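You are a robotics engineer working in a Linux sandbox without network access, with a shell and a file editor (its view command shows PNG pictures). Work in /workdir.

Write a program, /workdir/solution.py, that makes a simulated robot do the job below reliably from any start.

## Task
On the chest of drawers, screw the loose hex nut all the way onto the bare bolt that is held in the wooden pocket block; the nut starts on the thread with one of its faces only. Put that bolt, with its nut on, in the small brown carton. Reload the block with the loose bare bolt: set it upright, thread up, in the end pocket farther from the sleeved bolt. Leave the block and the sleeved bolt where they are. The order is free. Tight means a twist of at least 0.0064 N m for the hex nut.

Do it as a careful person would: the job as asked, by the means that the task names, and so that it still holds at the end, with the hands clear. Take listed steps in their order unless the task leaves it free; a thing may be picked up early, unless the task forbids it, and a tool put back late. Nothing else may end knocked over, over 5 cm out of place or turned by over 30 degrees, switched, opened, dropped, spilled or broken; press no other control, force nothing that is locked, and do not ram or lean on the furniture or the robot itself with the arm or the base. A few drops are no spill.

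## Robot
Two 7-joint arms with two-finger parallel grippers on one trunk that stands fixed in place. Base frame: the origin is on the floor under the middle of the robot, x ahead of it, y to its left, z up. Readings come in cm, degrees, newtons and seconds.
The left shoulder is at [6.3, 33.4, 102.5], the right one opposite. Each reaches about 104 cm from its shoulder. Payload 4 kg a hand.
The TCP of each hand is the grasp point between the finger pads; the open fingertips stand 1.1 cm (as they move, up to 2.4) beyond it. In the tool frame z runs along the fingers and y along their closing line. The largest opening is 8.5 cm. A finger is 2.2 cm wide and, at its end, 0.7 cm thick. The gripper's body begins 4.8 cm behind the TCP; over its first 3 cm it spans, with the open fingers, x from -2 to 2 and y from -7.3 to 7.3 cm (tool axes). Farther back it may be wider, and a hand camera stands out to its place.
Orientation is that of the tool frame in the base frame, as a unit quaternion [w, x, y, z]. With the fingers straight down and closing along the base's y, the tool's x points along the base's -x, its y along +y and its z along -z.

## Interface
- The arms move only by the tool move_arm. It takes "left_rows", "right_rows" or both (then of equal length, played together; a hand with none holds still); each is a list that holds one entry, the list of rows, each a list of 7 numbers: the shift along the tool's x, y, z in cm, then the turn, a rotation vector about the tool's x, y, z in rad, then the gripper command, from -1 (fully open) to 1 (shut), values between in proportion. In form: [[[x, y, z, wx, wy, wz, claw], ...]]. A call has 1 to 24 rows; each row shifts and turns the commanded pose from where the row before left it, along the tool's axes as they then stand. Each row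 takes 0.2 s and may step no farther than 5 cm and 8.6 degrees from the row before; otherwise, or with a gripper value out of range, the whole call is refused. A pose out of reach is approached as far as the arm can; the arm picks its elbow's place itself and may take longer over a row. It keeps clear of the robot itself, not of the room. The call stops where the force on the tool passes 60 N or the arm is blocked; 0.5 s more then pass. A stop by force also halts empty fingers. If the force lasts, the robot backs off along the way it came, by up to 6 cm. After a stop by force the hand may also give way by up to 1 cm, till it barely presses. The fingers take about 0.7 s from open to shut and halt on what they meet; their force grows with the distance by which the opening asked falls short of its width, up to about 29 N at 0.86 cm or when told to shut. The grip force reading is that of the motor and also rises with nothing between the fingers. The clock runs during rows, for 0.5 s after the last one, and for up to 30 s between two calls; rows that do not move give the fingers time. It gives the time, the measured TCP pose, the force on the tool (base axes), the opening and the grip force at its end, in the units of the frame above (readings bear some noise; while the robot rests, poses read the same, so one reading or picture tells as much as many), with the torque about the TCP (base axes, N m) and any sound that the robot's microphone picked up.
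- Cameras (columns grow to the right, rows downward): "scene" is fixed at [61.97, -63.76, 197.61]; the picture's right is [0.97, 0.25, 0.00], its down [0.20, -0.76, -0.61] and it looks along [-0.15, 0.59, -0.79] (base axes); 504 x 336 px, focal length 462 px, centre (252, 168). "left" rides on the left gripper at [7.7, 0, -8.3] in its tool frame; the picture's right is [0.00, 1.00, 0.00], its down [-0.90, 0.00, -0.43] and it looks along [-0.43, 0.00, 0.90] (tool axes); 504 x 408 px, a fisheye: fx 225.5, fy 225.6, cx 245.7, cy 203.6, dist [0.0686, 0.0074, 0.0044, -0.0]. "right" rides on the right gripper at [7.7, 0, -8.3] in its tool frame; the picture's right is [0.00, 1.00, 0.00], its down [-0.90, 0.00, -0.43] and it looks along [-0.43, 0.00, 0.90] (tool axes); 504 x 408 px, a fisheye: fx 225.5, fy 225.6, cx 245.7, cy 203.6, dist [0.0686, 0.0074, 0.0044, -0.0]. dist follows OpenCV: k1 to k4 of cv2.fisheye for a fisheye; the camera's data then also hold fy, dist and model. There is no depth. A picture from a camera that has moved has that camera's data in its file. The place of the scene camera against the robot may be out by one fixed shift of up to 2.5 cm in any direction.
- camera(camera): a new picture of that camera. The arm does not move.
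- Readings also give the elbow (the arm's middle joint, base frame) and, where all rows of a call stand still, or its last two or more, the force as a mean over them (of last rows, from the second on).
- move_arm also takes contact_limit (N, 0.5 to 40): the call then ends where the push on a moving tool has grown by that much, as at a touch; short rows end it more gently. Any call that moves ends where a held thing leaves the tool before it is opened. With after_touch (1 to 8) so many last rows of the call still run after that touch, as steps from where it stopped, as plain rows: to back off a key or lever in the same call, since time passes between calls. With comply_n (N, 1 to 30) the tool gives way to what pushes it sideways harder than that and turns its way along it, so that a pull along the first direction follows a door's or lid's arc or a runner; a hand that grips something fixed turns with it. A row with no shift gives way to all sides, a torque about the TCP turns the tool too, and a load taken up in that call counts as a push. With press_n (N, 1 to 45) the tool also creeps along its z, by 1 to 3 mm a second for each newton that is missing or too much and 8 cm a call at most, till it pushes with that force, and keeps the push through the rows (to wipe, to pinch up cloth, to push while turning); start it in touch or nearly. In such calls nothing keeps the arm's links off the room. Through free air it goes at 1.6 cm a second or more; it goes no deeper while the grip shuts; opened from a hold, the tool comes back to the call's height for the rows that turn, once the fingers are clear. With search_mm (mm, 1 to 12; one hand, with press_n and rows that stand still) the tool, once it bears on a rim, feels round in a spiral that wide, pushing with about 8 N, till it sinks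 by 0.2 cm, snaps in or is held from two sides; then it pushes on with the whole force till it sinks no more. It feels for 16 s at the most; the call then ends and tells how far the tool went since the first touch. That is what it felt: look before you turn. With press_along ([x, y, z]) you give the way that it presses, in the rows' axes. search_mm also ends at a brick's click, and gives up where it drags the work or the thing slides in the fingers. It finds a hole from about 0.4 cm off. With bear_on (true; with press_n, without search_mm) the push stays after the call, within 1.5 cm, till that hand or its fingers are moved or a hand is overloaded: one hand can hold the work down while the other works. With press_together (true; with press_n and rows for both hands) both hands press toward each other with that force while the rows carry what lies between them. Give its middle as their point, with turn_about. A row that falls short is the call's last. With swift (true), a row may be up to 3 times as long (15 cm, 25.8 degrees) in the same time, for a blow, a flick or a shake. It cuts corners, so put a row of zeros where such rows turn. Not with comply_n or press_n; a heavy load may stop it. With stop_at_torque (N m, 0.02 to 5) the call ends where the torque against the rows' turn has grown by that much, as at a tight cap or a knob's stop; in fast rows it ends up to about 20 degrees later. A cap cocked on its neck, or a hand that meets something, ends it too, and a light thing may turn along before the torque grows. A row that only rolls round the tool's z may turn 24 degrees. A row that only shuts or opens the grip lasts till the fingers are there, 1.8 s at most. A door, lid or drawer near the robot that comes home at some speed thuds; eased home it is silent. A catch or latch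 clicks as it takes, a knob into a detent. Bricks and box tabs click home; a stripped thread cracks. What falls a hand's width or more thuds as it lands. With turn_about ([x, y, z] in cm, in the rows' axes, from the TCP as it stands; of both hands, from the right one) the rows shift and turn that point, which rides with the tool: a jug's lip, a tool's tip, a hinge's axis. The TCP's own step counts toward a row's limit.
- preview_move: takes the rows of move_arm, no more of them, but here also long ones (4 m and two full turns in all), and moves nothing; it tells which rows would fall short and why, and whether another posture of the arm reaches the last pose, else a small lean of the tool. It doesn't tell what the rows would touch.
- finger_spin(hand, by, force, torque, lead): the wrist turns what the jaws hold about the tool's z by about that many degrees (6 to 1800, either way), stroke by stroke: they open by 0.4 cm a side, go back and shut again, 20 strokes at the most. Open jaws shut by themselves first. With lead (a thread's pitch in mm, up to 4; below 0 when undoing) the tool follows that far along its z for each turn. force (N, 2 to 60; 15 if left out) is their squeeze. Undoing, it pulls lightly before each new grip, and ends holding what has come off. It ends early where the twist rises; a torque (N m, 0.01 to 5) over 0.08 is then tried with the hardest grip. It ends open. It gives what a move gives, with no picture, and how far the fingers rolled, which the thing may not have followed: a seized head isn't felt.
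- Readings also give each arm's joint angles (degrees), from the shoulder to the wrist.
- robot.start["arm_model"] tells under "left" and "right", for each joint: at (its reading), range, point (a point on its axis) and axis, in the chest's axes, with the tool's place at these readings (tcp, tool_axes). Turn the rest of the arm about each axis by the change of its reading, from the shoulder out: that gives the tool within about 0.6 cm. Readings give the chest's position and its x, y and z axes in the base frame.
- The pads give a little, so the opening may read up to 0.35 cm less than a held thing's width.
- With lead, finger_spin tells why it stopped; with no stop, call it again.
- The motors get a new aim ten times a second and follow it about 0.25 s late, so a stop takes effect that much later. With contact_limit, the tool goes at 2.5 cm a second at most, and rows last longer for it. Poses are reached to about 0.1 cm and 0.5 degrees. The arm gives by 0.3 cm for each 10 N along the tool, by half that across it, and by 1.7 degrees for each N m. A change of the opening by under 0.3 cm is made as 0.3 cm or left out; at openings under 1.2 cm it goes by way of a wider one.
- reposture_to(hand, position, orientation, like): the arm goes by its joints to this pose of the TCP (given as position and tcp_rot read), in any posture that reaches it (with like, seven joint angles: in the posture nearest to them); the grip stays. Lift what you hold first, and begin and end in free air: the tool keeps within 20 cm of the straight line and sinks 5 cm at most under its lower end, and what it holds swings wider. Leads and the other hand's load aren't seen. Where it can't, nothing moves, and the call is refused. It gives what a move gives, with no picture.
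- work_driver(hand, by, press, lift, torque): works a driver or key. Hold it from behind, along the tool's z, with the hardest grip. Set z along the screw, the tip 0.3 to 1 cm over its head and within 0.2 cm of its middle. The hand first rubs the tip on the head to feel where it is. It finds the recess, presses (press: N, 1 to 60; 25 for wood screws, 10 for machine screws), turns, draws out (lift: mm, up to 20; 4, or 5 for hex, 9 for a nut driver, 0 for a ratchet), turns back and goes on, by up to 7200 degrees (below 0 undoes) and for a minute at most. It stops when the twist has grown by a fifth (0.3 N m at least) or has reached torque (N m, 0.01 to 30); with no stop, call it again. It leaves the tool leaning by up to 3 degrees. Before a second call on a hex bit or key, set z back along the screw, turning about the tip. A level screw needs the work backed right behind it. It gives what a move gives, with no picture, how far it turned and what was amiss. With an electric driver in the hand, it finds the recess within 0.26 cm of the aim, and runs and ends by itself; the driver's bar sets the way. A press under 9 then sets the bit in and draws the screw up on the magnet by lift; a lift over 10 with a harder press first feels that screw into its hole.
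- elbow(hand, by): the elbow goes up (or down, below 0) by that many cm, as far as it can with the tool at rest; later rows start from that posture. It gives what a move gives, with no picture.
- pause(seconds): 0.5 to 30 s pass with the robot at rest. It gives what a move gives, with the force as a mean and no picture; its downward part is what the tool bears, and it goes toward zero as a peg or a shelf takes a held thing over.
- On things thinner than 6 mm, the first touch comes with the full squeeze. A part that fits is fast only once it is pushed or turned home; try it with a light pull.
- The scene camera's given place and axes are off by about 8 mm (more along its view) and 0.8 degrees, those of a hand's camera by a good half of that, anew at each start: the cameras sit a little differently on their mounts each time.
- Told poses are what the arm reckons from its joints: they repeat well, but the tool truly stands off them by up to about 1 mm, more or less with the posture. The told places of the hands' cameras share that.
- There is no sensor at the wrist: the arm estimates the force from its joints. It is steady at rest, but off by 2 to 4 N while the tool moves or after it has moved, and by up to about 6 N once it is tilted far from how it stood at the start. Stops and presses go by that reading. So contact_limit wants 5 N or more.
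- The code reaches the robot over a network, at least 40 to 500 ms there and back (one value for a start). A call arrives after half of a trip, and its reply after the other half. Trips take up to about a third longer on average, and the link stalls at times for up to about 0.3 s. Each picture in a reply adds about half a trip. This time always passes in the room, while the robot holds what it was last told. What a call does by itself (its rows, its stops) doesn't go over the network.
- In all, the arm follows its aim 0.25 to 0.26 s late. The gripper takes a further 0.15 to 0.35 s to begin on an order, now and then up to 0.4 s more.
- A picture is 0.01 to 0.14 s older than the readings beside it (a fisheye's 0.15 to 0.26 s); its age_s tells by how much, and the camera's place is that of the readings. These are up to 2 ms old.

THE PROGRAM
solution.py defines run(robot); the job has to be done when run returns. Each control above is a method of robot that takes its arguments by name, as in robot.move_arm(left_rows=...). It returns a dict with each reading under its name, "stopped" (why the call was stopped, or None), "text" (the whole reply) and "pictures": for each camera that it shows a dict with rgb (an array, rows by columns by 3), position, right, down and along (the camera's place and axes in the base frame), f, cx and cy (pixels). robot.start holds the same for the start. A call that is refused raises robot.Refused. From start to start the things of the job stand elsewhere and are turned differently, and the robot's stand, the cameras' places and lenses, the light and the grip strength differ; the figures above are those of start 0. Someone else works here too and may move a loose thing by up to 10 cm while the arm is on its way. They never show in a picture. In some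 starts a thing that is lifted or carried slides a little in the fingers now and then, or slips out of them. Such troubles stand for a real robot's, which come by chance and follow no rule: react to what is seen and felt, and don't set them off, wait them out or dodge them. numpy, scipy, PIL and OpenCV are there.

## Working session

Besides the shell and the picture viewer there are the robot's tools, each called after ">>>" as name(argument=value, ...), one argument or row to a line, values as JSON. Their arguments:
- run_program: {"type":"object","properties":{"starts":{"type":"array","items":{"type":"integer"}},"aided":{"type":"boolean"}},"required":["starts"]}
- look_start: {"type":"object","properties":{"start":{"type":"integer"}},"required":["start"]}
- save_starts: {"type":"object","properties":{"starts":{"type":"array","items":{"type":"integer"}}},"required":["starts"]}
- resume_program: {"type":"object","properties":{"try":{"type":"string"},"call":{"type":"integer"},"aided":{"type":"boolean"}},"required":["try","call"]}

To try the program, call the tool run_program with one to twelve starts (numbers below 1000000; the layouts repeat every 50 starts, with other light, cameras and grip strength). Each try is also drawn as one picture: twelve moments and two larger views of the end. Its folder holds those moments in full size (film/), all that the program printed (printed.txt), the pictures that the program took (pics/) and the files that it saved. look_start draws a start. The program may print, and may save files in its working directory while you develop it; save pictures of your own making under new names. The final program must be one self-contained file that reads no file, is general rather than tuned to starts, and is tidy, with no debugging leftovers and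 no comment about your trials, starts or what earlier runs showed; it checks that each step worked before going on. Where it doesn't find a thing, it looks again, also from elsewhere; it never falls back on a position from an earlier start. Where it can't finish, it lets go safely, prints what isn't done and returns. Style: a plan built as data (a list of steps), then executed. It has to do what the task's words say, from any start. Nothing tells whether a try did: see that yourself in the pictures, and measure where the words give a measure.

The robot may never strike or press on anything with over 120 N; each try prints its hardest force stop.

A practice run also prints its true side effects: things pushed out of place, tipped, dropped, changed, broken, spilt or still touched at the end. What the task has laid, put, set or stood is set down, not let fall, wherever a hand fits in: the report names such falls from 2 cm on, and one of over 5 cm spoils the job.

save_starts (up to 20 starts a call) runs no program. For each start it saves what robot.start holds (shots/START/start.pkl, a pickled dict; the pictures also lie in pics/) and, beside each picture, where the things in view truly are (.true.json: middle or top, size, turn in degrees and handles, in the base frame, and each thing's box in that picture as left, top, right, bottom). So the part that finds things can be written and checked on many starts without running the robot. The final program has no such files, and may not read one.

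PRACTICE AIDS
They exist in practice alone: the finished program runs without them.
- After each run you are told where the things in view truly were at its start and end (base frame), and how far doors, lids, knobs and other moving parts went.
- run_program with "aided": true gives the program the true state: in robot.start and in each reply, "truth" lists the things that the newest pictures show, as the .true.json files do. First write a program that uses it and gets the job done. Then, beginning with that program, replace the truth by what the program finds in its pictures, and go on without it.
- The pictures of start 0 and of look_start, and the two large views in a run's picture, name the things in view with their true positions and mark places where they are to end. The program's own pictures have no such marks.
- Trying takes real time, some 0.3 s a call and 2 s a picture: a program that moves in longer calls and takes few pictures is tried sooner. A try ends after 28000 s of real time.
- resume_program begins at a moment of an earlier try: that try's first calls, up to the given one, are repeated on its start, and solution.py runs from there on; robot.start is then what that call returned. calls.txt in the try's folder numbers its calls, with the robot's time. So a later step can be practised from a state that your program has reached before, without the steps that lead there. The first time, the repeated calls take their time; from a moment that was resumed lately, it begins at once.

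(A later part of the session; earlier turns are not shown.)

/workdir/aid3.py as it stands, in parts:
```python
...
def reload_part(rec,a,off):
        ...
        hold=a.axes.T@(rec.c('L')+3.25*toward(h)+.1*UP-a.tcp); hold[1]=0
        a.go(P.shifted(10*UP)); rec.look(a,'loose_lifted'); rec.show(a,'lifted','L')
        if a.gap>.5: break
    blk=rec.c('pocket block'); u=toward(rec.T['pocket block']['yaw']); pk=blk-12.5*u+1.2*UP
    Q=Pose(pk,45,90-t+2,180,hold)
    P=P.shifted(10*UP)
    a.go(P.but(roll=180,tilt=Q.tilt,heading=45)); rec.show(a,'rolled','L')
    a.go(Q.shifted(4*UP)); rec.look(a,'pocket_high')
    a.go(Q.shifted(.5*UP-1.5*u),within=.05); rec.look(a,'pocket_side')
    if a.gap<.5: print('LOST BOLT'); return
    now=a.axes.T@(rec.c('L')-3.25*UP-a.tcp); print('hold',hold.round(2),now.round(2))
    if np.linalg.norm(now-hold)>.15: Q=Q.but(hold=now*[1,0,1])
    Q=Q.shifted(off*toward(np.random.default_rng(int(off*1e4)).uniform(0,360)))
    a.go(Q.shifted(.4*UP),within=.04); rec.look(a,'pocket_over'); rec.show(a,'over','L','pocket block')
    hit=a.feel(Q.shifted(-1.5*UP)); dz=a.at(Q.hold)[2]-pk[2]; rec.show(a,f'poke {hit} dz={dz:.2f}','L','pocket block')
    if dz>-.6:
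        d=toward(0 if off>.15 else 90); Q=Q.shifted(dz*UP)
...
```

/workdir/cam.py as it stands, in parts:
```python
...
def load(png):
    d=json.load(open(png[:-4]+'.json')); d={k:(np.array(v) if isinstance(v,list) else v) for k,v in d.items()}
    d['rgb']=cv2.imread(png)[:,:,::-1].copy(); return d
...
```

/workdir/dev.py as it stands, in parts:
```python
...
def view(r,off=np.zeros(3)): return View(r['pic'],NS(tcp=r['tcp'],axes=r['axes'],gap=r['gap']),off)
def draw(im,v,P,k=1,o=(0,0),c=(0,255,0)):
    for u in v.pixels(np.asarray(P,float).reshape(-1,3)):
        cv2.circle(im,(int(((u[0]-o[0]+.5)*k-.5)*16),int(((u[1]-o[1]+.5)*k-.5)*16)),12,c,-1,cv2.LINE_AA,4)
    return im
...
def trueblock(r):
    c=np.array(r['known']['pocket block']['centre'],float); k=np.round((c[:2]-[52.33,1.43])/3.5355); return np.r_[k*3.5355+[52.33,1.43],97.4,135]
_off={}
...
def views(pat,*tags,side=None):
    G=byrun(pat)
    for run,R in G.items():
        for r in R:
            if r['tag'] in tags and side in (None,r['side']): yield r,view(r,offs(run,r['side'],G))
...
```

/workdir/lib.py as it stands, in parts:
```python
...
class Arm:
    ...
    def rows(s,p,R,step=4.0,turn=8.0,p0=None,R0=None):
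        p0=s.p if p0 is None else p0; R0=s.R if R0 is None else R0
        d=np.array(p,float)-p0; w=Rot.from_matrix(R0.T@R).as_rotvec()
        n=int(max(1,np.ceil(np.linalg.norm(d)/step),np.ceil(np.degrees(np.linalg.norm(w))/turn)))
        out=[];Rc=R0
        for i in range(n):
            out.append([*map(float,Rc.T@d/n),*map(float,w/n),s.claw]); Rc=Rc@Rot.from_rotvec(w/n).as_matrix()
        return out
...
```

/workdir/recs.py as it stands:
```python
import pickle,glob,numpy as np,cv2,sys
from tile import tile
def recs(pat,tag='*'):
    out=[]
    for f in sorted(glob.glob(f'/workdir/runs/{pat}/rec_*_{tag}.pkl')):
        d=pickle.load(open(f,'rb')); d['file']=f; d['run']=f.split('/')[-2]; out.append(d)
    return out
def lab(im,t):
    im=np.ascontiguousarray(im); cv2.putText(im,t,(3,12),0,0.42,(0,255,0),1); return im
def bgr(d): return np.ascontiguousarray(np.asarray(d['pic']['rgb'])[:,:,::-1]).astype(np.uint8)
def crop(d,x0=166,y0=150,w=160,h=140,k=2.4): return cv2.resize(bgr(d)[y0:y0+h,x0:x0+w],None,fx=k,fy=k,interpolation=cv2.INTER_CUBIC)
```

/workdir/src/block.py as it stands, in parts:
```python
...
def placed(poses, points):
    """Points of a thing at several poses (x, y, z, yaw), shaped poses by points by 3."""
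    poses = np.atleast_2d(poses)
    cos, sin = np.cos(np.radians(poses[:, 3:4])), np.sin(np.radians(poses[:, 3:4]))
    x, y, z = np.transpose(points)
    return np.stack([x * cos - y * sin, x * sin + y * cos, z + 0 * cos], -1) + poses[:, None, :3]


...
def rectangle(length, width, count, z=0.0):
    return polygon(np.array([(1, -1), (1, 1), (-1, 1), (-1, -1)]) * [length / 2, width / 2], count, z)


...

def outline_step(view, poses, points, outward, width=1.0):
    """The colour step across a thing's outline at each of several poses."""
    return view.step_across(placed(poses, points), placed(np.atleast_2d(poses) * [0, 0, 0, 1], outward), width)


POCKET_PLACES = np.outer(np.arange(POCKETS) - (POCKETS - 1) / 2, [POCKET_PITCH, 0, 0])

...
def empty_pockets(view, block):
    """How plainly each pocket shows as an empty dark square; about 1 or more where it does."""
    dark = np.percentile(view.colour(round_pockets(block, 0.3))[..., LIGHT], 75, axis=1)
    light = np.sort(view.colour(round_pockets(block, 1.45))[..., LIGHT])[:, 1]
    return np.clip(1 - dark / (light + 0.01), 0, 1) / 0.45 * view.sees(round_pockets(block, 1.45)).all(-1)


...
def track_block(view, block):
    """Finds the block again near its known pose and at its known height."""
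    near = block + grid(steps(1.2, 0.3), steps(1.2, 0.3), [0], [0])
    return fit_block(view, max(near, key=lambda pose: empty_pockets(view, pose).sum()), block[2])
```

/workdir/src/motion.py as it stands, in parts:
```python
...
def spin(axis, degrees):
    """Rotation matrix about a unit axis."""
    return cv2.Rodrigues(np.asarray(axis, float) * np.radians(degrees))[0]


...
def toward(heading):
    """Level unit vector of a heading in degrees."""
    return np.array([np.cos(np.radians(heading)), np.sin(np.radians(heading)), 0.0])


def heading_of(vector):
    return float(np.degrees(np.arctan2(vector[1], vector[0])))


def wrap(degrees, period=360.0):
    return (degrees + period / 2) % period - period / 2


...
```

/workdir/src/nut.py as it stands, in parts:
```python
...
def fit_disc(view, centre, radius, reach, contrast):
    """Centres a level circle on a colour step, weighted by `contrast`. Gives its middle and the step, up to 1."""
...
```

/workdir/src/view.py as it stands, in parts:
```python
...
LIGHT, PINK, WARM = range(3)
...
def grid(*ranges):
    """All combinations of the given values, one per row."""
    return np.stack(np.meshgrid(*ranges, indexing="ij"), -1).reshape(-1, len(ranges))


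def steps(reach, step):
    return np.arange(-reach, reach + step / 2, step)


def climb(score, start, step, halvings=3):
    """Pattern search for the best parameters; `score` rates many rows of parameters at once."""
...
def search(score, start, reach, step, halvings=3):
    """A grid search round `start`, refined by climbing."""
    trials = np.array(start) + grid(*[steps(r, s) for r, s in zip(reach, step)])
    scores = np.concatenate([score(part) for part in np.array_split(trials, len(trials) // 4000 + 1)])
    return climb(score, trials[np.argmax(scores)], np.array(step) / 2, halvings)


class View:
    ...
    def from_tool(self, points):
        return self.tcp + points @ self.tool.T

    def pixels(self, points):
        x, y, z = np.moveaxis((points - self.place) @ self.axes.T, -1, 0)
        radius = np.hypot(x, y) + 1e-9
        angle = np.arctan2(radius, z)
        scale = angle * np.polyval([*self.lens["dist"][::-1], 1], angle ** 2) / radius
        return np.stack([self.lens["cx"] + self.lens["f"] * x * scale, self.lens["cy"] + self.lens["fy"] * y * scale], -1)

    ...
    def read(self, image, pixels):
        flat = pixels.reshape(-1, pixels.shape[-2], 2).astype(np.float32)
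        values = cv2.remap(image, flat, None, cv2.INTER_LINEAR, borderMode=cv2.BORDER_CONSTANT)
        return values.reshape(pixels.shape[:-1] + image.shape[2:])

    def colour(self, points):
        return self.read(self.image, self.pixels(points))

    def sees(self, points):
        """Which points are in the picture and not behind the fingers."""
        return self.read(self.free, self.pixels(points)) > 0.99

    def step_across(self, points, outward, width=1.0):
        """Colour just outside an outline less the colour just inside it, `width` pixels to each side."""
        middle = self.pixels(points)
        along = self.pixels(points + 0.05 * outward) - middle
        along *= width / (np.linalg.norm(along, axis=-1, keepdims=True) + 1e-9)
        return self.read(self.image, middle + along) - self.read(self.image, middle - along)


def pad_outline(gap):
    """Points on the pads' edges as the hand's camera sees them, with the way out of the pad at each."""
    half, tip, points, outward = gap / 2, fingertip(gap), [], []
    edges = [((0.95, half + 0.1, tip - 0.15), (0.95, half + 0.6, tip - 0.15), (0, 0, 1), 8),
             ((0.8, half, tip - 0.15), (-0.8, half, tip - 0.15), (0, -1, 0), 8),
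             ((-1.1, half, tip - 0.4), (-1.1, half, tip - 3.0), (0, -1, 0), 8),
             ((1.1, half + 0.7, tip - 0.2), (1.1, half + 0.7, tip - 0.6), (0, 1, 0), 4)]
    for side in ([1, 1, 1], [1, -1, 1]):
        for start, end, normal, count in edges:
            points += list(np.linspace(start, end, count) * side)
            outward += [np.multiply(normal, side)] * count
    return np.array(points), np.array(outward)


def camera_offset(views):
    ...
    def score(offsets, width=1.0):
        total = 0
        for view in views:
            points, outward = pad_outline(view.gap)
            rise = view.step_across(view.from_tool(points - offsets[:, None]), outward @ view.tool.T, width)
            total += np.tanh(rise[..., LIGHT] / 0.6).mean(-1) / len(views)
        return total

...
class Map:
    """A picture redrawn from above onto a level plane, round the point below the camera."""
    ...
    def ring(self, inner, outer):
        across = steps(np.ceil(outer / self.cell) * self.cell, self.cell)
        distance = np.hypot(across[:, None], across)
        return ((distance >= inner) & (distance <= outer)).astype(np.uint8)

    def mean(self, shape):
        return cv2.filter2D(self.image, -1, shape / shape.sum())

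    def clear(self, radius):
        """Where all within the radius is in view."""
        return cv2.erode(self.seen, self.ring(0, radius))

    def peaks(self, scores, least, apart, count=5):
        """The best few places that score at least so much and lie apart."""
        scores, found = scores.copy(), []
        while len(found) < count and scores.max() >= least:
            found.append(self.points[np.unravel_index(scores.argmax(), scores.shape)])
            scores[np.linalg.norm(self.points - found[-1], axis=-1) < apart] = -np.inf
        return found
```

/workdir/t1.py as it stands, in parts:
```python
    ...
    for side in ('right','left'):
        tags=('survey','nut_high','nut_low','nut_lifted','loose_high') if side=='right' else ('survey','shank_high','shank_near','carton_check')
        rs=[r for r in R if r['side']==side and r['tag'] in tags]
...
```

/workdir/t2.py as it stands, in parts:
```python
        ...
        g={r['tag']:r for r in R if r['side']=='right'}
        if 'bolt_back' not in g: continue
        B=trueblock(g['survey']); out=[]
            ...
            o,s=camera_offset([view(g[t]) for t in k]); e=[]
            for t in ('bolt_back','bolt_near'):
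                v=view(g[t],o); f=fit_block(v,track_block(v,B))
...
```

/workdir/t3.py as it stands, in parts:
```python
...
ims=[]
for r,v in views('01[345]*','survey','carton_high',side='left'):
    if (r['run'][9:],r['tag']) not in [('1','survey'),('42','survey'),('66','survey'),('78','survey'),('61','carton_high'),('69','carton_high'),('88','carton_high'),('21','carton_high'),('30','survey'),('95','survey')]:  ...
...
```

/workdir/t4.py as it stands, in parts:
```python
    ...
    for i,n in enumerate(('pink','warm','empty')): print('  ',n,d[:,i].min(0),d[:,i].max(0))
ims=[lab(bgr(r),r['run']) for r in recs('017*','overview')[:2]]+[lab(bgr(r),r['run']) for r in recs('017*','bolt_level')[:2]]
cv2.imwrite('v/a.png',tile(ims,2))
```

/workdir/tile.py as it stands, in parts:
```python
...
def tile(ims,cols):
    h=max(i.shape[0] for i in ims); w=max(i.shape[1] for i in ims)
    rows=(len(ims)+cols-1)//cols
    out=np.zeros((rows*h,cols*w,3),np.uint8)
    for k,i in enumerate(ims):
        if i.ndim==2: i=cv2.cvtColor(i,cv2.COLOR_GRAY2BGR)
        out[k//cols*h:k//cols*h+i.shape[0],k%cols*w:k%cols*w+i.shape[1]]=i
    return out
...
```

View /workdir/v/a.png

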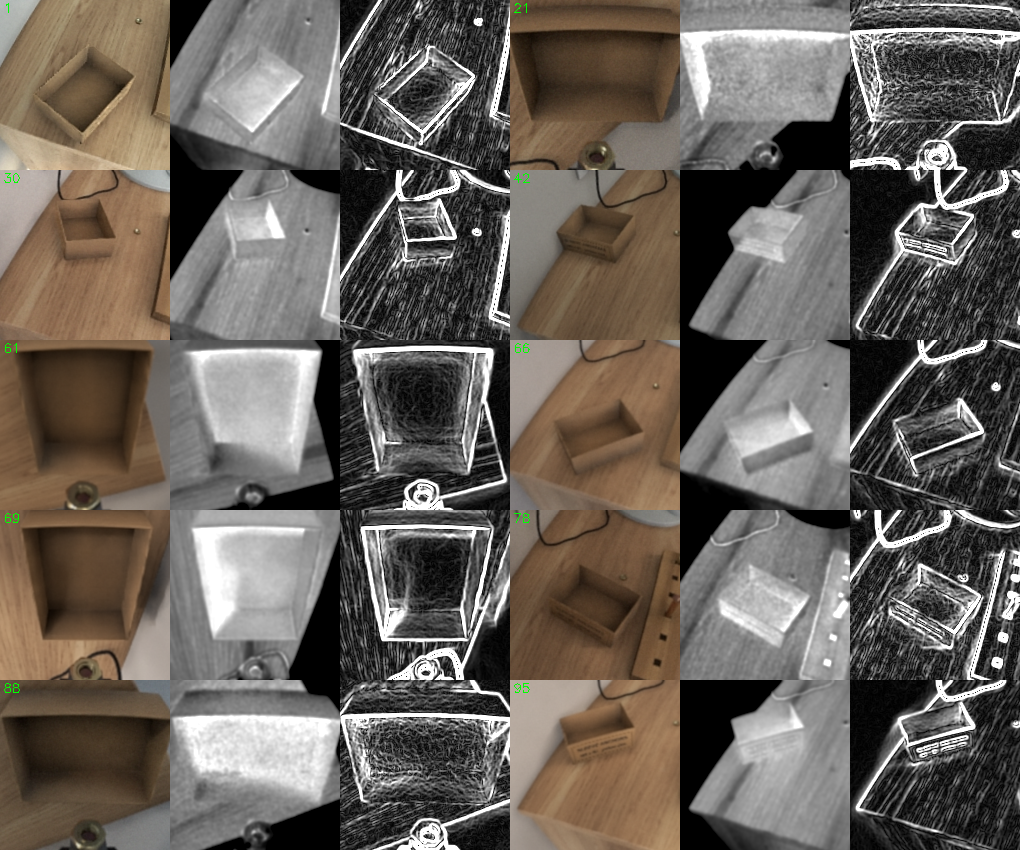

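```bash
cd /workdir; cat > t7.py <<'E'
from dev import *
from src.things import *
import copy,sys
np.set_printoptions(precision=2,suppress=True,linewidth=200)
def shade(v):
    w=copy.copy(v); I=v.image; L=I[...,LIGHT]+.1
    w.image=cv2.merge([np.log(L),I[...,PINK]/L,cv2.GaussianBlur(I[...,WARM]/L,(0,0),.8)]); return w
def fit_carton(view, centre, reach):
    top, outward = rectangle(*CARTON_SIZE[:2] - 0.15, 7)
    points=np.r_[top,top-[0,0,4.9]]; outward=np.r_[outward,outward]
    def score(rows, width):
        poses = np.insert(rows, 2, centre[2], axis=1)
        step = outline_step(view, poses, points, outward, width)
        edge = np.tanh(np.abs(step[..., LIGHT]) / (A*width) + (-step[..., WARM]).clip(0) / (Bw*width))
        sides = edge.reshape(len(rows), 8, -1).mean(-1)
        return (sides[:,:4].mean(-1)*2 + sides[:,:4].min(-1)*M+sides[:,4:].mean(-1)) / (3+M)
    rough, _ = search(lambda rows: score(rows, 1.6), np.r_[centre[:2], 0], [reach, reach, 90], [0.35, 0.35, 4], 1)
    best, plain = climb(lambda rows: score(rows, 1.0), rough, [0.1, 0.1, 1], 1)
    return np.insert(best, 2, centre[2]), plain
V=list(views('01[3457]*','survey','carton_high','carton_check','overview'))
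for A,Bw,M in [(.1,.04,.5),(.15,.04,0),(.07,.04,.5)]:
  R=collections.defaultdict(list); F=[]
  for r,v in V:
    if r['side']=='right' and r['tag']=='survey': continue
    c=r['known'].get('small carton'); n=np.array(c['centre'])+2.5*UP; t=time.time()
    w=shade(v); plane = Map(w, 100, 0.4, 40.0); patch = plane.mean(plane.ring(0, 4.0))
    C=plane.peaks(np.minimum(patch[...,WARM]/.06,-patch[...,LIGHT]/.15)*plane.clear(2.),.3,6.,3)
    fits=[fit_carton(w,p,2.8) for p in C]
    f=max(fits,key=lambda f:f[1]) if fits else (np.zeros(4),0)
    ok=np.linalg.norm(f[0][:3]-n)<1.2 and abs(wrap(f[0][3]-c['yaw'],180))<8
    for g in fits:
        if np.linalg.norm(g[0][:3]-n)>6: F.append(round(g[1],2))
    if not ok: print('  ',r['run'],r['tag'],(f[0][:3]-n),round(wrap(f[0][3]-c['yaw'],180)),round(f[1],2),[np.linalg.norm(p-n).round(1) for p in C])
    else: R[r['side'],r['tag']].append([f[1],*(f[0][:2]-n[:2]),wrap(f[0][3]-c['yaw'],180),time.time()-t,min(np.linalg.norm(p-n) for p in C)])
  print(A,Bw,M,'false',sorted(F)[-5:])
  for k,a in R.items(): a=np.array(a); print(k,len(a),a.min(0),a.max(0))
E
python t7.py 2>&1 | grep -v Warn
```

```text
   014_start27 survey [-0.45  1.54  0.  ] 2 0.73 [np.float64(2.7), np.float64(9.9), np.float64(5.4)]
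   015_start72 carton_high [-0.9   0.97  0.  ] 0 0.68 [np.float64(2.9), np.float64(17.3), np.float64(14.4)]
   015_start95 survey [ 1.35 -0.05  0.  ] -1 0.84 [np.float64(3.0), np.float64(3.4), np.float64(6.5)]
0.1 0.04 0.5 false [0.64, 0.65, 0.66, 0.66, 0.67]
('left', 'survey') 21 [ 0.72 -0.18 -0.26 -4.5   0.34  1.56] [0.92 0.94 0.61 5.5  0.55 3.46]
('left', 'carton_high') 16 [ 0.73 -0.24 -0.14 -1.5   0.42  1.88] [0.9  0.32 0.29 4.5  0.6  3.3 ]
('left', 'carton_check') 17 [ 0.8  -0.03 -0.15 -4.5   0.39  0.45] [0.94 0.3  0.5  4.   0.57 2.66]
('right', 'overview') 6 [ 0.8  -0.25  0.04 -0.5   0.35  1.77] [ 0.94 -0.04  0.55  0.5   0.42  3.06]
0.15 0.04 0 false [0.6, 0.61, 0.62, 0.63, 0.64]
('left', 'survey') 23 [ 0.7  -0.15 -0.26 -4.    0.36  1.56] [0.88 1.04 0.53 2.5  0.49 3.46]
('left', 'carton_high') 17 [ 0.68 -0.24 -0.14 -1.5   0.38  1.88] [0.84 0.34 0.29 1.5  0.52 3.3 ]
('left', 'carton_check') 17 [ 0.76 -0.14 -0.13 -4.5   0.38  0.45] [0.91 0.3  0.54 3.5  0.55 2.66]
('right', 'overview') 6 [ 0.77 -0.25  0.04 -1.    0.41  1.77] [ 0.89 -0.01  0.51  0.5   0.55  3.06]
   014_start27 survey [-0.66  1.66  0.  ] 2 0.81 [np.float64(2.7), np.float64(9.9), np.float64(5.4)]
   015_start66 survey [-1.88  0.19  0.  ] -4 0.8 [np.float64(2.7), np.float64(3.7), np.float64(8.2)]
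   015_start72 carton_high [-0.9   0.97  0.  ] 0 0.76 [np.float64(2.9), np.float64(17.3), np.float64(14.4)]
   015_start95 survey [ 1.39 -0.05  0.  ] -1 0.89 [np.float64(3.0), np.float64(3.4), np.float64(6.5)]
0.07 0.04 0.5 false [0.69, 0.7, 0.72, 0.72, 0.73]
('left', 'survey') 20 [ 0.8  -0.18 -0.26 -2.5   0.36  1.56] [0.96 0.82 0.69 4.5  0.61 3.46]
('left', 'carton_high') 16 [ 0.78 -0.24 -0.14 -2.    0.34  1.88] [0.93 0.32 0.29 5.   0.64 3.3 ]
('left', 'carton_check') 17 [ 0.87 -0.11 -0.15 -4.5   0.35  0.45] [0.97 0.3  0.5  4.   0.61 2.66]
('right', 'overview') 6 [ 0.85 -0.29  0.05 -0.5   0.51  1.77] [0.96 0.11 0.6  1.   0.58 3.06]
```

```bash
cd /workdir; python - <<'E'
s=open('src/view.py').read()
old=s[s.index('    def step_across'):s.index('def pad_outline')]
new='''    def both_sides(self, points, outward, width):
        """The colours `width` pixels outside and inside an outline."""
        middle = self.pixels(points)
        along = self.pixels(points + 0.05 * outward) - middle
        along *= width / (np.linalg.norm(along, axis=-1, keepdims=True) + 1e-9)
        return self.read(self.image, middle + along), self.read(self.image, middle - along)


'''
s=s.replace(old,new).replace('''            rise = view.step_across(view.from_tool(points - offsets[:, None]), outward @ view.tool.T, width)
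            total += np.tanh(rise[..., LIGHT] / 0.6).mean(-1) / len(views)''','''            outside, inside = view.both_sides(view.from_tool(points - offsets[:, None]), outward @ view.tool.T, width)
            total += np.tanh((outside - inside)[..., LIGHT] / 0.6).mean(-1) / len(views)''')
open('src/view.py','w').write(s)
s=open('src/block.py').read()
old=s[s.index('def outline_step'):s.index('POCKET_PLACES =')]
new='''def outline_colours(view, poses, points, outward, width):
    """The colours outside and inside a thing's outline at each of several poses."""
    return view.both_sides(placed(poses, points), placed(poses * [0, 0, 0, 1], outward), width)


def outline_step(view, poses, points, outward, width):
    return np.subtract(*outline_colours(view, poses, points, outward, width))


'''
open('src/block.py','w').write(s.replace(old,new))
E
cat > src/things.py <<'E'
from src.nut import *

CARTON_SIZE = np.array([13.0, 9.5, 5.0])


def saturation(colours):
    return colours[..., WARM] / (colours[..., LIGHT] + 0.1)


def fit_carton(view, centre):
    """The pose of the carton's rim near a place, and how plainly its rim and floor edges show, up to 1."""
    rim, outward = rectangle(*CARTON_SIZE[:2] - 0.15, 7)
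    points, outward = np.r_[rim, rim - CARTON_SIZE[2] * UP], np.r_[outward, outward]
    weights = np.repeat([2 / 3, 1 / 3], len(rim)) / len(rim)

    def score(rows, width):
        outside, inside = outline_colours(view, np.insert(rows, 2, centre[2], axis=1), points, outward, width)
        edge = np.abs(np.log((outside[..., LIGHT] + 0.1) / (inside[..., LIGHT] + 0.1))) / 0.15
        browner = (saturation(inside) - saturation(outside)).clip(0) / 0.05
        return np.tanh((edge + browner) / width) @ weights

    rough, _ = search(lambda rows: score(rows, 1.6), np.r_[centre[:2], 0], [3.5, 3.5, 90], [0.35, 0.35, 4], 1)
    best, plain = climb(lambda rows: score(rows, 1.0), rough, [0.1, 0.1, 1], 1)
    return np.insert(best, 2, centre[2]), plain


def carton_candidates(view, table):
    """Poses of the carton's rim round dark brown patches, best first."""
    plane = Map(view, table + CARTON_SIZE[2], 0.4, 40.0)
    patch = plane.mean(plane.ring(0, 4.0))
    likeness = np.minimum(saturation(patch) / 0.06, (0.9 - patch[..., LIGHT]) / 0.15) * plane.clear(2.0)
    fits = sorted((fit_carton(view, place) for place in plane.peaks(likeness, 0.3, 6.0, 3)), key=lambda fit: -fit[1])
    return fits


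def lying_bolt_cues(view, poses):
    """Rates poses of a lying bolt, its cone along their x: a green ridge that ends, a warmer thread, a pink tip."""
    stations = np.r_[np.linspace(0.3, 2.9, 8), 3.7, -0.4, -0.8, -2.3, -2.6, -2.9]
    points = grid(stations, [-1.0, -0.18, 0.18, 1.0], [0])
    colours = view.colour(placed(poses, points)).reshape(len(poses), len(stations), 4, 3)
    ridge, sides = colours[:, :, 1:3].mean(2), colours[:, :, [0, 3], PINK]
    green = np.tanh((sides.min(-1) - ridge[..., PINK]) / 0.04)
    return np.array([green[:, :8].mean(-1),
                     np.tanh((ridge[:, 11:, PINK] - sides[:, :8].mean((1, 2))[:, None]) / 0.06).mean(-1),
                     np.tanh((ridge[:, 11:, PINK] - sides[:, 11:].mean(-1)) / 0.06).mean(-1),
                     green[:, 7] - green[:, 8],
                     np.tanh((ridge[:, 9, WARM] - ridge[:, 0, WARM]) / 0.3)])


def lying_bolts(view, level):
    """Poses of bolts that lie on a level, best first."""
    plane = Map(view, level + 0.5, 0.2)
    green = (plane.mean(plane.ring(1.2, 1.6)) - plane.mean(plane.ring(0, 0.5)))[..., PINK]
    woody = np.abs(plane.mean(plane.ring(0, 1.6))[..., PINK]) < 0.03
    fits = []
    for place in plane.peaks(green * woody * plane.clear(0.8), 0.012, 2.5, 12):
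        def poses(rows):
            turned = np.radians(rows[:, 2])
            shift = (rows[:, 0] + 1j * rows[:, 1]) * np.exp(1j * turned)
            return np.c_[place + np.c_[shift.real, shift.imag, 0 * turned], rows[:, 2]]

        best, _ = search(lambda rows: [1, 0.4, 0.3, 0.15, 0.15] @ lying_bolt_cues(view, poses(rows)),
                         [-1.6, 0, 0], [1.5, 0.2, 180], [0.3, 0.2, 5])
        fits.append((poses(best[None])[0], lying_bolt_cues(view, poses(best[None]))[:, 0]))
    return fits
E
cat > t7.py <<'E'
from dev import *
from src.things import *
np.set_printoptions(precision=2,suppress=True,linewidth=200)
R=collections.defaultdict(list); F=[]
for r,v in views('01[3457]*','survey','carton_high','carton_check','overview'):
    c=r['known'].get('small carton'); n=np.array(c['centre'])+2.5*UP; t=time.time()
    fits=carton_candidates(v,95.); f=fits[0] if fits else (np.zeros(4),0)
    ok=np.linalg.norm(f[0][:3]-n)<1.2 and abs(wrap(f[0][3]-c['yaw'],180))<8
    F+=[round(g[1],2) for g in fits if np.linalg.norm(g[0][:3]-n)>6]
    if not ok: print('  ',r['run'],r['side'],r['tag'],(f[0][:3]-n),round(wrap(f[0][3]-c['yaw'],180)),round(f[1],2))
    else: R[r['side'],r['tag']].append([f[1],*(f[0][:2]-n[:2]),wrap(f[0][3]-c['yaw'],180),time.time()-t])
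print('false',sorted(F)[-5:])
for k,a in R.items(): a=np.array(a); print(k,len(a),a.min(0),a.max(0))
R=collections.defaultdict(list); F=[]
for r,v in views('01[3457]*','survey','survey3','loose_high','loose_low','overview','loose_lifted','nut_high',side='right'):
    B=trueblock(r); n=B[:3]-15*toward(135)-10.5*toward(45); n[2]=95.5; t=time.time()
    fits=lying_bolts(v,95.)
    good=[f for f in fits if np.linalg.norm(f[0][:3]-n)<1.5 and abs(wrap(f[0][3]-45))<15]
    F+=[(f[1][:3].min().round(2),f[1],r['run'],r['tag'],(spin(UP,-135)@(f[0][:3]-B[:3]))[:2].round(1)) for f in fits if np.linalg.norm(f[0][:3]-n)>1.5]
    if r['tag'] in('overview','loose_lifted','nut_high'): continue
    if not good: print('miss',r['run'],r['tag']); continue
    f=good[0]; R[r['tag']].append([*f[1],*(spin(UP,-45)@(f[0][:3]-n))[:2],wrap(f[0][3]-45),time.time()-t])
for k,a in R.items(): a=np.array(a); print(k,len(a),'\n',a.min(0),'\n',a.max(0))
for f in sorted(F,key=lambda f:-f[0])[:14]: print(f)
E
python t7.py 2>&1 | grep -v Warn
```

```text
   013_start4 right survey [-3.51 -4.99  0.  ] 46 0.58
   014_start15 right survey [ 0.19 -5.82  0.  ] 2 0.63
   014_start21 right survey [-1.45 -5.52  0.  ] -20 0.68
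   014_start3 right survey [-2.03 -6.06  0.  ] -4 0.66
   015_start53 right survey [-2.23 -5.54  0.  ] -20 0.65
   015_start57 right survey [ 1.33 -2.65  0.  ] 6 0.59
   015_start61 right survey [-0.75 -2.52  0.  ] 86 0.7
   015_start88 right survey [-2.13 -6.82  0.  ] 48 0.67
   015_start95 left survey [1.2  0.05 0.  ] -1 0.79
   017_start103 right survey [-1.63 -5.5   0.  ] -6 0.65
false [0.66, 0.66, 0.67, 0.67, 0.67]
('left', 'survey') 22 [ 0.69  0.04 -0.23 -4.    0.48] [0.88 0.99 0.37 2.5  0.85]
('left', 'carton_high') 17 [ 0.68 -0.24 -0.19 -1.    0.51] [0.84 0.34 0.3  1.5  0.85]
('left', 'carton_check') 17 [ 0.76 -0.14 -0.15 -4.5   0.49] [0.9  0.3  0.54 3.5  0.94]
('right', 'survey') 20 [ 0.67 -0.53 -0.29 -2.5   0.47] [0.9  0.52 0.65 4.   0.83]
('right', 'overview') 6 [ 0.76 -0.3   0.05 -1.    0.55] [0.89 0.01 0.3  1.   0.81]
survey 29 
 [ 0.67  0.66  0.43  0.08 -0.13 -0.06 -0.25 -2.81  0.24] 
 [0.88 0.96 0.95 1.08 0.67 0.48 0.52 1.88 0.34]
survey3 17 
 [ 0.64  0.7   0.46  0.53  0.11 -0.19 -0.12 -1.56  0.22] 
 [0.86 0.96 0.95 0.93 0.74 0.43 0.32 2.19 0.38]
loose_high 17 
 [ 0.71  0.75  0.6   0.71  0.45 -0.16 -0.08 -0.62  0.22] 
 [0.89 0.92 0.88 1.21 0.82 0.23 0.28 2.81 0.34]
loose_low 17 
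 [ 0.86  0.7   0.19  0.82  0.26 -0.14 -0.04 -0.94  0.21] 
 [0.92 0.87 0.74 1.47 0.71 0.17 0.31 3.44 0.4 ]
(np.float32(0.73), array([0.73, 0.92, 0.81, 1.07, 0.13], dtype=float32), '013_start4', 'nut_high', array([-14.6,   2.5]))
(np.float32(0.72), array([0.72, 0.97, 0.93, 0.61, 0.08], dtype=float32), '015_start78', 'nut_high', array([-14.4,   2.2]))
(np.float32(0.68), array([0.68, 0.94, 0.89, 0.95, 0.08], dtype=float32), '014_start27', 'nut_high', array([-14.9,   2.5]))
(np.float32(0.67), array([0.67, 0.95, 0.87, 0.62, 0.06], dtype=float32), '014_start24', 'nut_high', array([-14.8,   2.7]))
(np.float32(0.65), array([0.9 , 0.65, 0.66, 0.84, 0.11], dtype=float32), '014_start1', 'loose_lifted', array([-15.3,   5.6]))
(np.float32(0.65), array([0.65, 0.97, 0.94, 0.96, 0.19], dtype=float32), '014_start30', 'nut_high', array([-14.7,   2.6]))
(np.float32(0.63), array([0.63, 0.96, 0.89, 0.75, 0.13], dtype=float32), '015_start69', 'nut_high', array([-14.9,   2.6]))
(np.float32(0.62), array([0.62, 0.97, 0.94, 0.42, 0.25], dtype=float32), '015_start57', 'nut_high', array([-14.2,   2.3]))
(np.float32(0.62), array([0.9 , 0.62, 0.7 , 1.19, 0.14], dtype=float32), '015_start72', 'loose_lifted', array([-15. ,   4.9]))
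(np.float32(0.62), array([0.62, 0.92, 0.86, 0.58, 0.15], dtype=float32), '015_start99', 'nut_high', array([-14.7,   2.4]))
(np.float32(0.61), array([0.9 , 0.63, 0.61, 0.94, 0.15], dtype=float32), '014_start18', 'loose_lifted', array([-15. ,   5.5]))
(np.float32(0.61), array([0.81, 0.64, 0.61, 1.1 , 0.1 ], dtype=float32), '014_start30', 'loose_lifted', array([-15.6,   5.5]))
(np.float32(0.6), array([0.86, 0.63, 0.6 , 0.83, 0.18], dtype=float32), '015_start57', 'loose_lifted', array([-14.9,   5.1]))
(np.float32(0.6), array([0.6 , 0.97, 0.92, 0.29, 0.29], dtype=float32), '015_start66', 'nut_high', array([-14.3,   2.2]))
```

```bash
cd /workdir; cat > t8.py <<'E'
from dev import *
from src.things import *
np.set_printoptions(precision=2,suppress=True,linewidth=200)
R=collections.defaultdict(list)
def rep():
    for k,a in R.items(): a=np.array(a); print(k,len(a),'mean',a.mean(0),'sd',a.std(0),'min',a.min(0),'max',a.max(0))
    R.clear()
for r,v in views('01[3457]*','bolt_near','bolt_level'):
    B=trueblock(r); n=B[:3]-12.5*toward(135); n[2]=102.7; h=heading_of(v.tool[:,2]); T=spin(UP,-h)
    top,s=fit_disc(v,n,.4,1.,[0,-1/.08,0])
    c=v.from_tool(np.array([-.72,0,2.3])); nut,s2=fit_disc(v,c,.34,.8,[-1/.25,0,0])
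    tn=np.array(r['known']['hex nut']['centre'])
    R[r['tag']].append([*(T@(top-n))[:2],s,*(T@(nut-c))[:2],s2,*(T@((top-nut)-(n-tn)))[:2]])
rep()
for r,v in views('01[345]*','lean','nut_lifted'):
    c=v.from_tool(np.array([-.72,0,2.3])); h=heading_of(v.tool[:,2])
    nut,s2=fit_disc(v,c,.34,.3,[-1/.25,0,0]); top,s=fit_disc(v,c+1.*toward(h)-.8*UP,.4,.7,[0,-1/.08,0])
    R[r['tag'],r['run'] in('014_start27','014_start30')].append([s2,s,v.colour(c+ring(.15))[:,0].mean(),v.colour(c+ring(.55))[:,0].mean()])
rep()
def foot(v,c):
    h=heading_of(v.place-c)
    a=np.radians(np.linspace(-60,60,9)); rim=np.c_[np.cos(a),np.sin(a),0*a]
    zs=np.linspace(.15,1.6,6); side=np.r_[np.c_[0*zs,.6-zs/9,zs],np.c_[0*zs,zs/9-.6,zs]]
    pts=np.r_[.6*rim,side]; out=np.r_[rim-UP,np.sign(side[:,1:2])*[0,1,0]]
    def score(rows):
        poses=np.c_[c+rows[:,:1]*toward(h)+rows[:,1:]*toward(h+90),np.full(len(rows),h)]
        o,i=outline_colours(v,poses,pts,out,1.2)
        e=np.tanh(np.linalg.norm((o-i)*W,axis=-1))
        return e[:,:9].mean(-1)+e[:,9:].mean(-1)
    b,s=search(score,[0,0],[1.,.2],[.1,.05]); return b,s
for W in ([3,15,5],[6,10,5],[1,15,6]):
  for r,v in views('01[345]*','pocket_side'):
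    L=r['known']['L']; c=np.array(L['centre'])-3.25*UP
    if L['tilt']>4: continue
    b,s=foot(v,c); R[tuple(W)].append([*b,s,(v.tool.T@(c+b[0]*toward(heading_of(v.place-c))-v.tcp))[0]])
rep()
for r,v in views('01[345]*','carton_check'):
    c=r['known']['small carton']; pose=np.r_[c['centre'][:2],95.7,c['yaw']]
    P=placed(pose,grid(steps(4.5,.1),steps(3.5,.1),[0]))[0]; ok=v.sees(P); col=v.colour(P)[ok]
    R['in'].append([((np.median(saturation(col))-saturation(col))>t).sum()*.01 for t in (.08,.12,.2)]+[((np.median(col[:,1])-col[:,1])>t).sum()*.01 for t in (.015,.025)]+[ok.mean()])
for r,v in views('017*','overview'):
    c=r['known']['small carton']; pose=np.r_[c['centre'][:2],95.7,c['yaw']]
    P=placed(pose,grid(steps(4.5,.1),steps(3.5,.1),[0]))[0]; ok=v.sees(P); col=v.colour(P)[ok]
    R['none'].append([((np.median(saturation(col))-saturation(col))>t).sum()*.01 for t in (.08,.12,.2)]+[((np.median(col[:,1])-col[:,1])>t).sum()*.01 for t in (.015,.025)]+[ok.mean()])
rep()
E
python t8.py 2>&1 | grep -v Warn
```

```text
bolt_near 21 mean [-0.09  0.01  0.83  0.01  0.02  0.93 -0.11 -0.01] sd [0.05 0.06 0.03 0.05 0.04 0.04 0.05 0.03] min [-0.19 -0.12  0.76 -0.12 -0.09  0.81 -0.17 -0.07] max [-0.02  0.11  0.88  0.09  0.06  0.97 -0.    0.04]
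bolt_level 6 mean [-0.07 -0.    0.8  -0.   -0.    0.91 -0.09 -0.  ] sd [0.05 0.05 0.02 0.03 0.06 0.04 0.05 0.04] min [-0.17 -0.07  0.76 -0.04 -0.12  0.86 -0.15 -0.04] max [-0.01  0.08  0.83  0.04  0.07  0.97 -0.    0.07]
('nut_lifted', False) 19 mean [0.98 0.25 1.05 0.36] sd [0.01 0.09 0.03 0.03] min [0.95 0.11 1.   0.3 ] max [0.99 0.4  1.1  0.42]
('lean', False) 19 mean [0.47 0.31 0.12 0.33] sd [0.15 0.06 0.05 0.04] min [0.06 0.17 0.03 0.26] max [0.68 0.41 0.22 0.43]
('nut_lifted', True) 2 mean [0.98 0.25 1.05 0.37] sd [0.01 0.11 0.01 0.05] min [0.97 0.14 1.04 0.33] max [0.99 0.36 1.05 0.42]
('lean', True) 2 mean [0.93 0.75 0.76 0.33] sd [0.01 0.04 0.04 0.01] min [0.92 0.71 0.72 0.32] max [0.95 0.79 0.79 0.34]
(3, 15, 5) 17 mean [-0.09 -0.02  1.18  1.51] sd [0.27 0.14 0.04 0.17] min [-0.77 -0.2   1.1   1.18] max [0.28 0.29 1.3  1.94]
(6, 10, 5) 17 mean [-0.1  -0.02  1.43  1.51] sd [0.27 0.14 0.06 0.17] min [-0.78 -0.2   1.3   1.17] max [0.28 0.29 1.57 1.94]
(1, 15, 6) 17 mean [-0.09 -0.02  0.97  1.51] sd [0.27 0.14 0.04 0.17] min [-0.76 -0.22  0.86  1.18] max [0.28 0.29 1.07 1.94]
in 17 mean [2.57 2.07 1.16 5.65 3.98 0.99] sd [0.53 0.37 0.42 0.99 0.48 0.02] min [1.32 0.88 0.01 3.57 2.66 0.94] max [3.91 2.62 1.86 8.22 4.75 1.  ]
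none 6 mean [0.04 0.   0.   1.45 0.01 1.  ] sd [0.03 0.   0.   1.84 0.01 0.  ] min [0. 0. 0. 0. 0. 1.] max [0.08 0.   0.   5.44 0.04 1.  ]
```

```bash
cd /workdir; cat > t9.py <<'E'
exec(open('t8.py').read().split('for r,v in views')[0])
src=open('t8.py').read(); exec(src[src.index('def foot'):src.index('for W in')])
for r,v in views('01[3457]*','bolt_near','bolt_level','bolt_back'):
    B=trueblock(r); n=B[:3]-12.5*toward(135); n[2]=102.7; h=heading_of(v.tool[:,2]); T=spin(UP,-h)
    top,s=fit_disc(v,n,.4,1.,[0,-1/.08,0]); top2,s=fit_disc(v,n,.38,1.,[0,-1/.04,0])
    R[r['tag']].append([(T@(top-n))[0],(T@(top2-n))[0],(T@(n-v.place))[0]])
rep()
W=[6,10,5]; ims=[]
for r,v in views('01[345]*','pocket_side'):
    L=r['known']['L']; c=np.array(L['centre'])-3.25*UP
    B=np.r_[r['known']['pocket block']['centre'][:2],97.4,135]; f=track_block(v,B)
    b,s=foot(v,c); h=heading_of(v.place-c); ft=c+b[0]*toward(h)+b[1]*toward(h+90)
    pe=placed(f,POCKET_PLACES)[0,0]-placed(B,POCKET_PLACES)[0,0]
    print(r['run'],L['tilt'],L['yaw'],'foot',(spin(UP,-45)@(ft-c))[:2],'pocket',(spin(UP,-45)@pe)[:2],'rel',(spin(UP,-45)@(ft-c-pe))[:2],round(f[3]-135,1),empty_pockets(v,f))
    u=v.pixels(c).astype(int); im=crop(r,u[0]-22,u[1]-22,60,50,4)
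    draw(im,v,ft+ring(.6,10),4,(u[0]-22,u[1]-22)); draw(im,v,placed(f,POCKET_PLACES[0]+rectangle(1.3,1.3,2)[0]),4,(u[0]-22,u[1]-22),(0,0,255)); ims.append(im)
cv2.imwrite('v/a.png',tile(ims[:12],4))
E
python t9.py 2>&1 | grep -v Warn
```

```text
bolt_back 21 mean [-0.18 -0.19  2.15] sd [0.05 0.06 0.26] min [-0.31 -0.33  1.71] max [-0.12 -0.08  2.74]
bolt_near 21 mean [-0.09 -0.09  0.66] sd [0.05 0.06 0.26] min [-0.19 -0.2   0.22] max [-0.02 -0.01  1.23]
bolt_level 6 mean [-0.07 -0.07  0.47] sd [0.05 0.07 0.32] min [-0.17 -0.21  0.07] max [-0.01  0.01  1.03]
013_start4 1 91.0 foot [-0.14 -0.19] pocket [-0.14 -0.21] rel [-0.01  0.02] -0.0 [1.38 1.33 1.16 0.42 1.27 0.  ]
014_start1 1 90.0 foot [0.05 0.08] pocket [-0.06  0.03] rel [0.11 0.06] 0.7 [1.38 1.32 1.14 0.51 1.08 0.  ]
014_start15 1 89.0 foot [0.04 0.08] pocket [-0.2   0.06] rel [0.23 0.02] 0.4 [1.26 1.2  1.25 0.58 1.15 0.  ]
014_start18 1 85.0 foot [-0.08  0.2 ] pocket [-0.06  0.2 ] rel [-0.02  0.  ] 1.6 [1.13 1.14 1.31 0.16 0.18 0.  ]
014_start21 1 89.0 foot [ 0.18 -0.05] pocket [-0.15 -0.09] rel [0.33 0.04] -0.1 [1.21 1.32 1.35 0.58 1.23 0.  ]
014_start24 2 90.0 foot [0.64 0.07] pocket [0.33 0.17] rel [ 0.31 -0.1 ] 1.1 [1.17 1.22 0.91 0.12 0.   0.  ]
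014_start27 1 91.0 foot [-0.12 -0.3 ] pocket [-0.28 -0.34] rel [0.16 0.04] 0.5 [1.31 1.18 1.2  0.49 0.   0.  ]
014_start30 0 89.0 foot [ 0.1  -0.24] pocket [-0.08 -0.18] rel [ 0.18 -0.06] 0.5 [1.12 0.97 1.05 0.52 0.   0.  ]
015_start57 0 90.0 foot [0.29 0.03] pocket [0.28 0.23] rel [ 0.01 -0.2 ] -0.7 [1.37 1.22 1.05 0.37 0.   0.  ]
015_start61 1 91.0 foot [-0.01  0.02] pocket [-0.19 -0.03] rel [0.18 0.04] -0.4 [1.28 1.2  1.18 0.5  0.8  0.  ]
015_start69 1 91.0 foot [ 0.28 -0.04] pocket [0.23 0.11] rel [ 0.05 -0.14] 1.0 [1.29 1.09 1.04 0.51 1.03 0.  ]
015_start72 2 93.0 foot [-0.28  0.04] pocket [-0.3  -0.01] rel [0.02 0.06] -0.4 [1.21 1.27 1.14 0.37 1.41 0.  ]
015_start78 0 90.0 foot [-0.23  0.1 ] pocket [-0.45 -0.01] rel [0.22 0.12] 0.2 [1.31 1.22 1.13 0.4  0.27 0.  ]
015_start83 1 95.0 foot [0.05 0.13] pocket [-0.05  0.05] rel [0.09 0.07] 1.4 [1.12 1.19 1.13 0.25 0.73 0.  ]
015_start84 1 89.0 foot [0.04 0.19] pocket [-0.16  0.21] rel [ 0.2  -0.02] -0.2 [1.38 1.17 1.06 0.51 0.64 0.  ]
015_start88 3 90.0 foot [0.07 0.11] pocket [-0.17  0.15] rel [ 0.24 -0.04] 0.3 [1.35 1.27 1.05 0.58 0.61 0.  ]
015_start99 0 95.0 foot [0.78 0.08] pocket [0.39 0.28] rel [ 0.39 -0.19] -0.4 [1.42 1.27 0.91 0.14 0.   0.  ]
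```

View /workdir/v/a.png

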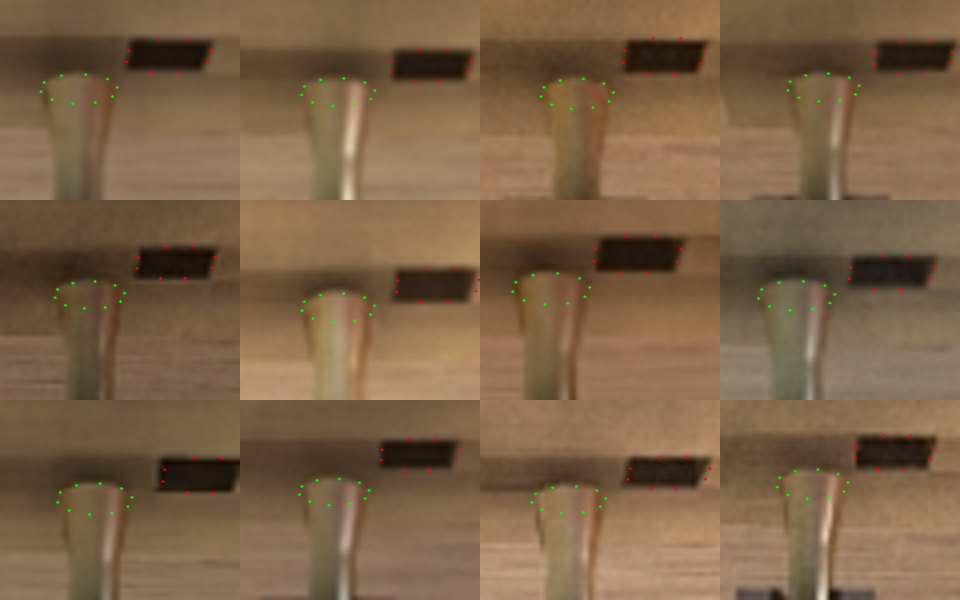

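```bash
cd /workdir; python - <<'E'
from dev import *
r=recs('017_start110','*')
B=trueblock(r[0])
seen={}
for x in r:
    for t in x['truth'] or []:
        seen[t['name']]=t
for n,t in seen.items():
    if 'fan' in n or 'chest' in n: print(n,{k:v for k,v in t.items() if k not in('box','name')},(spin(UP,-135)@(np.array(t.get('centre',t.get('top')))-B[:3]))[:2].round(1))
import pickle
s=pickle.load(open('shots/4/start.pkl','rb')); print(np.round(s['arm_model']['right']['point'],1))
p=s['pictures']['right']; print({k:v for k,v in p.items() if k!='rgb'})
E
```

```text
desk fan vanes {'centre': [79.0, -23.3, 121.5], 'moves': 'turns', 'axis': [0.82, 0.57, 0.0], 'pivot': [81.2, -21.8, 121.5], 'now': 0.0, 'shut_open': [0.0, 180.0]} [-36.3  -6.4]
desk fan speed dial {'centre': [76.7, -24.9, 99.7], 'handles': [[76.7, -24.9, 99.6]], 'moves': 'turns', 'axis': [0.0, 0.0, -1.0], 'pivot': [76.7, -24.9, 98.6], 'now': 0.0, 'shut_open': [0.0, 120.0]} [-35.9  -3.6]
top chest drawer {'centre': [60.7, -10.0, 81.0], 'handles': [[34.4, -7.8, 83.1], [62.9, -36.3, 83.1]], 'moves': 'slides', 'axis': [-0.71, -0.71, 0.0], 'now': 0.0, 'shut_open': [0.0, 34.3]} [-14.   -2.8]
desk fan {'centre': [82.4, -20.9, 114.9], 'size': [26.8, 22.0, 39.9], 'yaw': -55.0, 'tilt': 0, 'foot_top_z': [95.0, 134.9], 'handles': [[82.0, -21.2, 108.7]]} [-37.1 -10.5]
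desk fan plug {'centre': [76.9, 13.3, 109.0], 'size': [3.6, 4.0, 4.3], 'yaw': -45.0, 'tilt': 90, 'foot_top_z': [107.0, 111.0]} [ -9.  -30.8]
desk fan cord {'centre': [79.6, 0.6, 96.7], 'corners': [[90.8, -15.1, 95.9], [75.8, 13.0, 99.6], [74.9, 10.5, 95.4], [90.8, -15.1, 95.9]], 'top_z': 106.0} [-19.9 -23.7]
second chest drawer {'centre': [60.6, -10.1, 60.4], 'handles': [[34.4, -7.8, 63.3], [62.9, -36.3, 63.3]], 'moves': 'slides', 'axis': [-0.71, -0.71, 0.0], 'now': 0.0, 'shut_open': [0.0, 34.3]} [-14.   -2.7]
[[  6.  -33.  -12.8]
 [  6.3 -33.5   0. ]
 [  8.2 -33.   21. ]
 [  9.5 -31.5  41.9]
 [ 26.3 -19.8  45.6]
 [ 35.  -14.   47.5]
 [ 35.  -14.   30.8]]
{'position': array([ 27.31, -14.07, 127.35]), 'right': array([ 0.002 ,  1.    , -0.0015]), 'down': array([ 0.9033, -0.0012,  0.429 ]), 'along': array([ 0.429 , -0.0021, -0.9033]), 'f': 225.5, 'cx': 245.7, 'cy': 203.6, 'fy': 225.6, 'dist': array([ 0.0686,  0.0074,  0.0044, -0.    ]), 'model': 'fisheye', 'age_s': 0.203}
```

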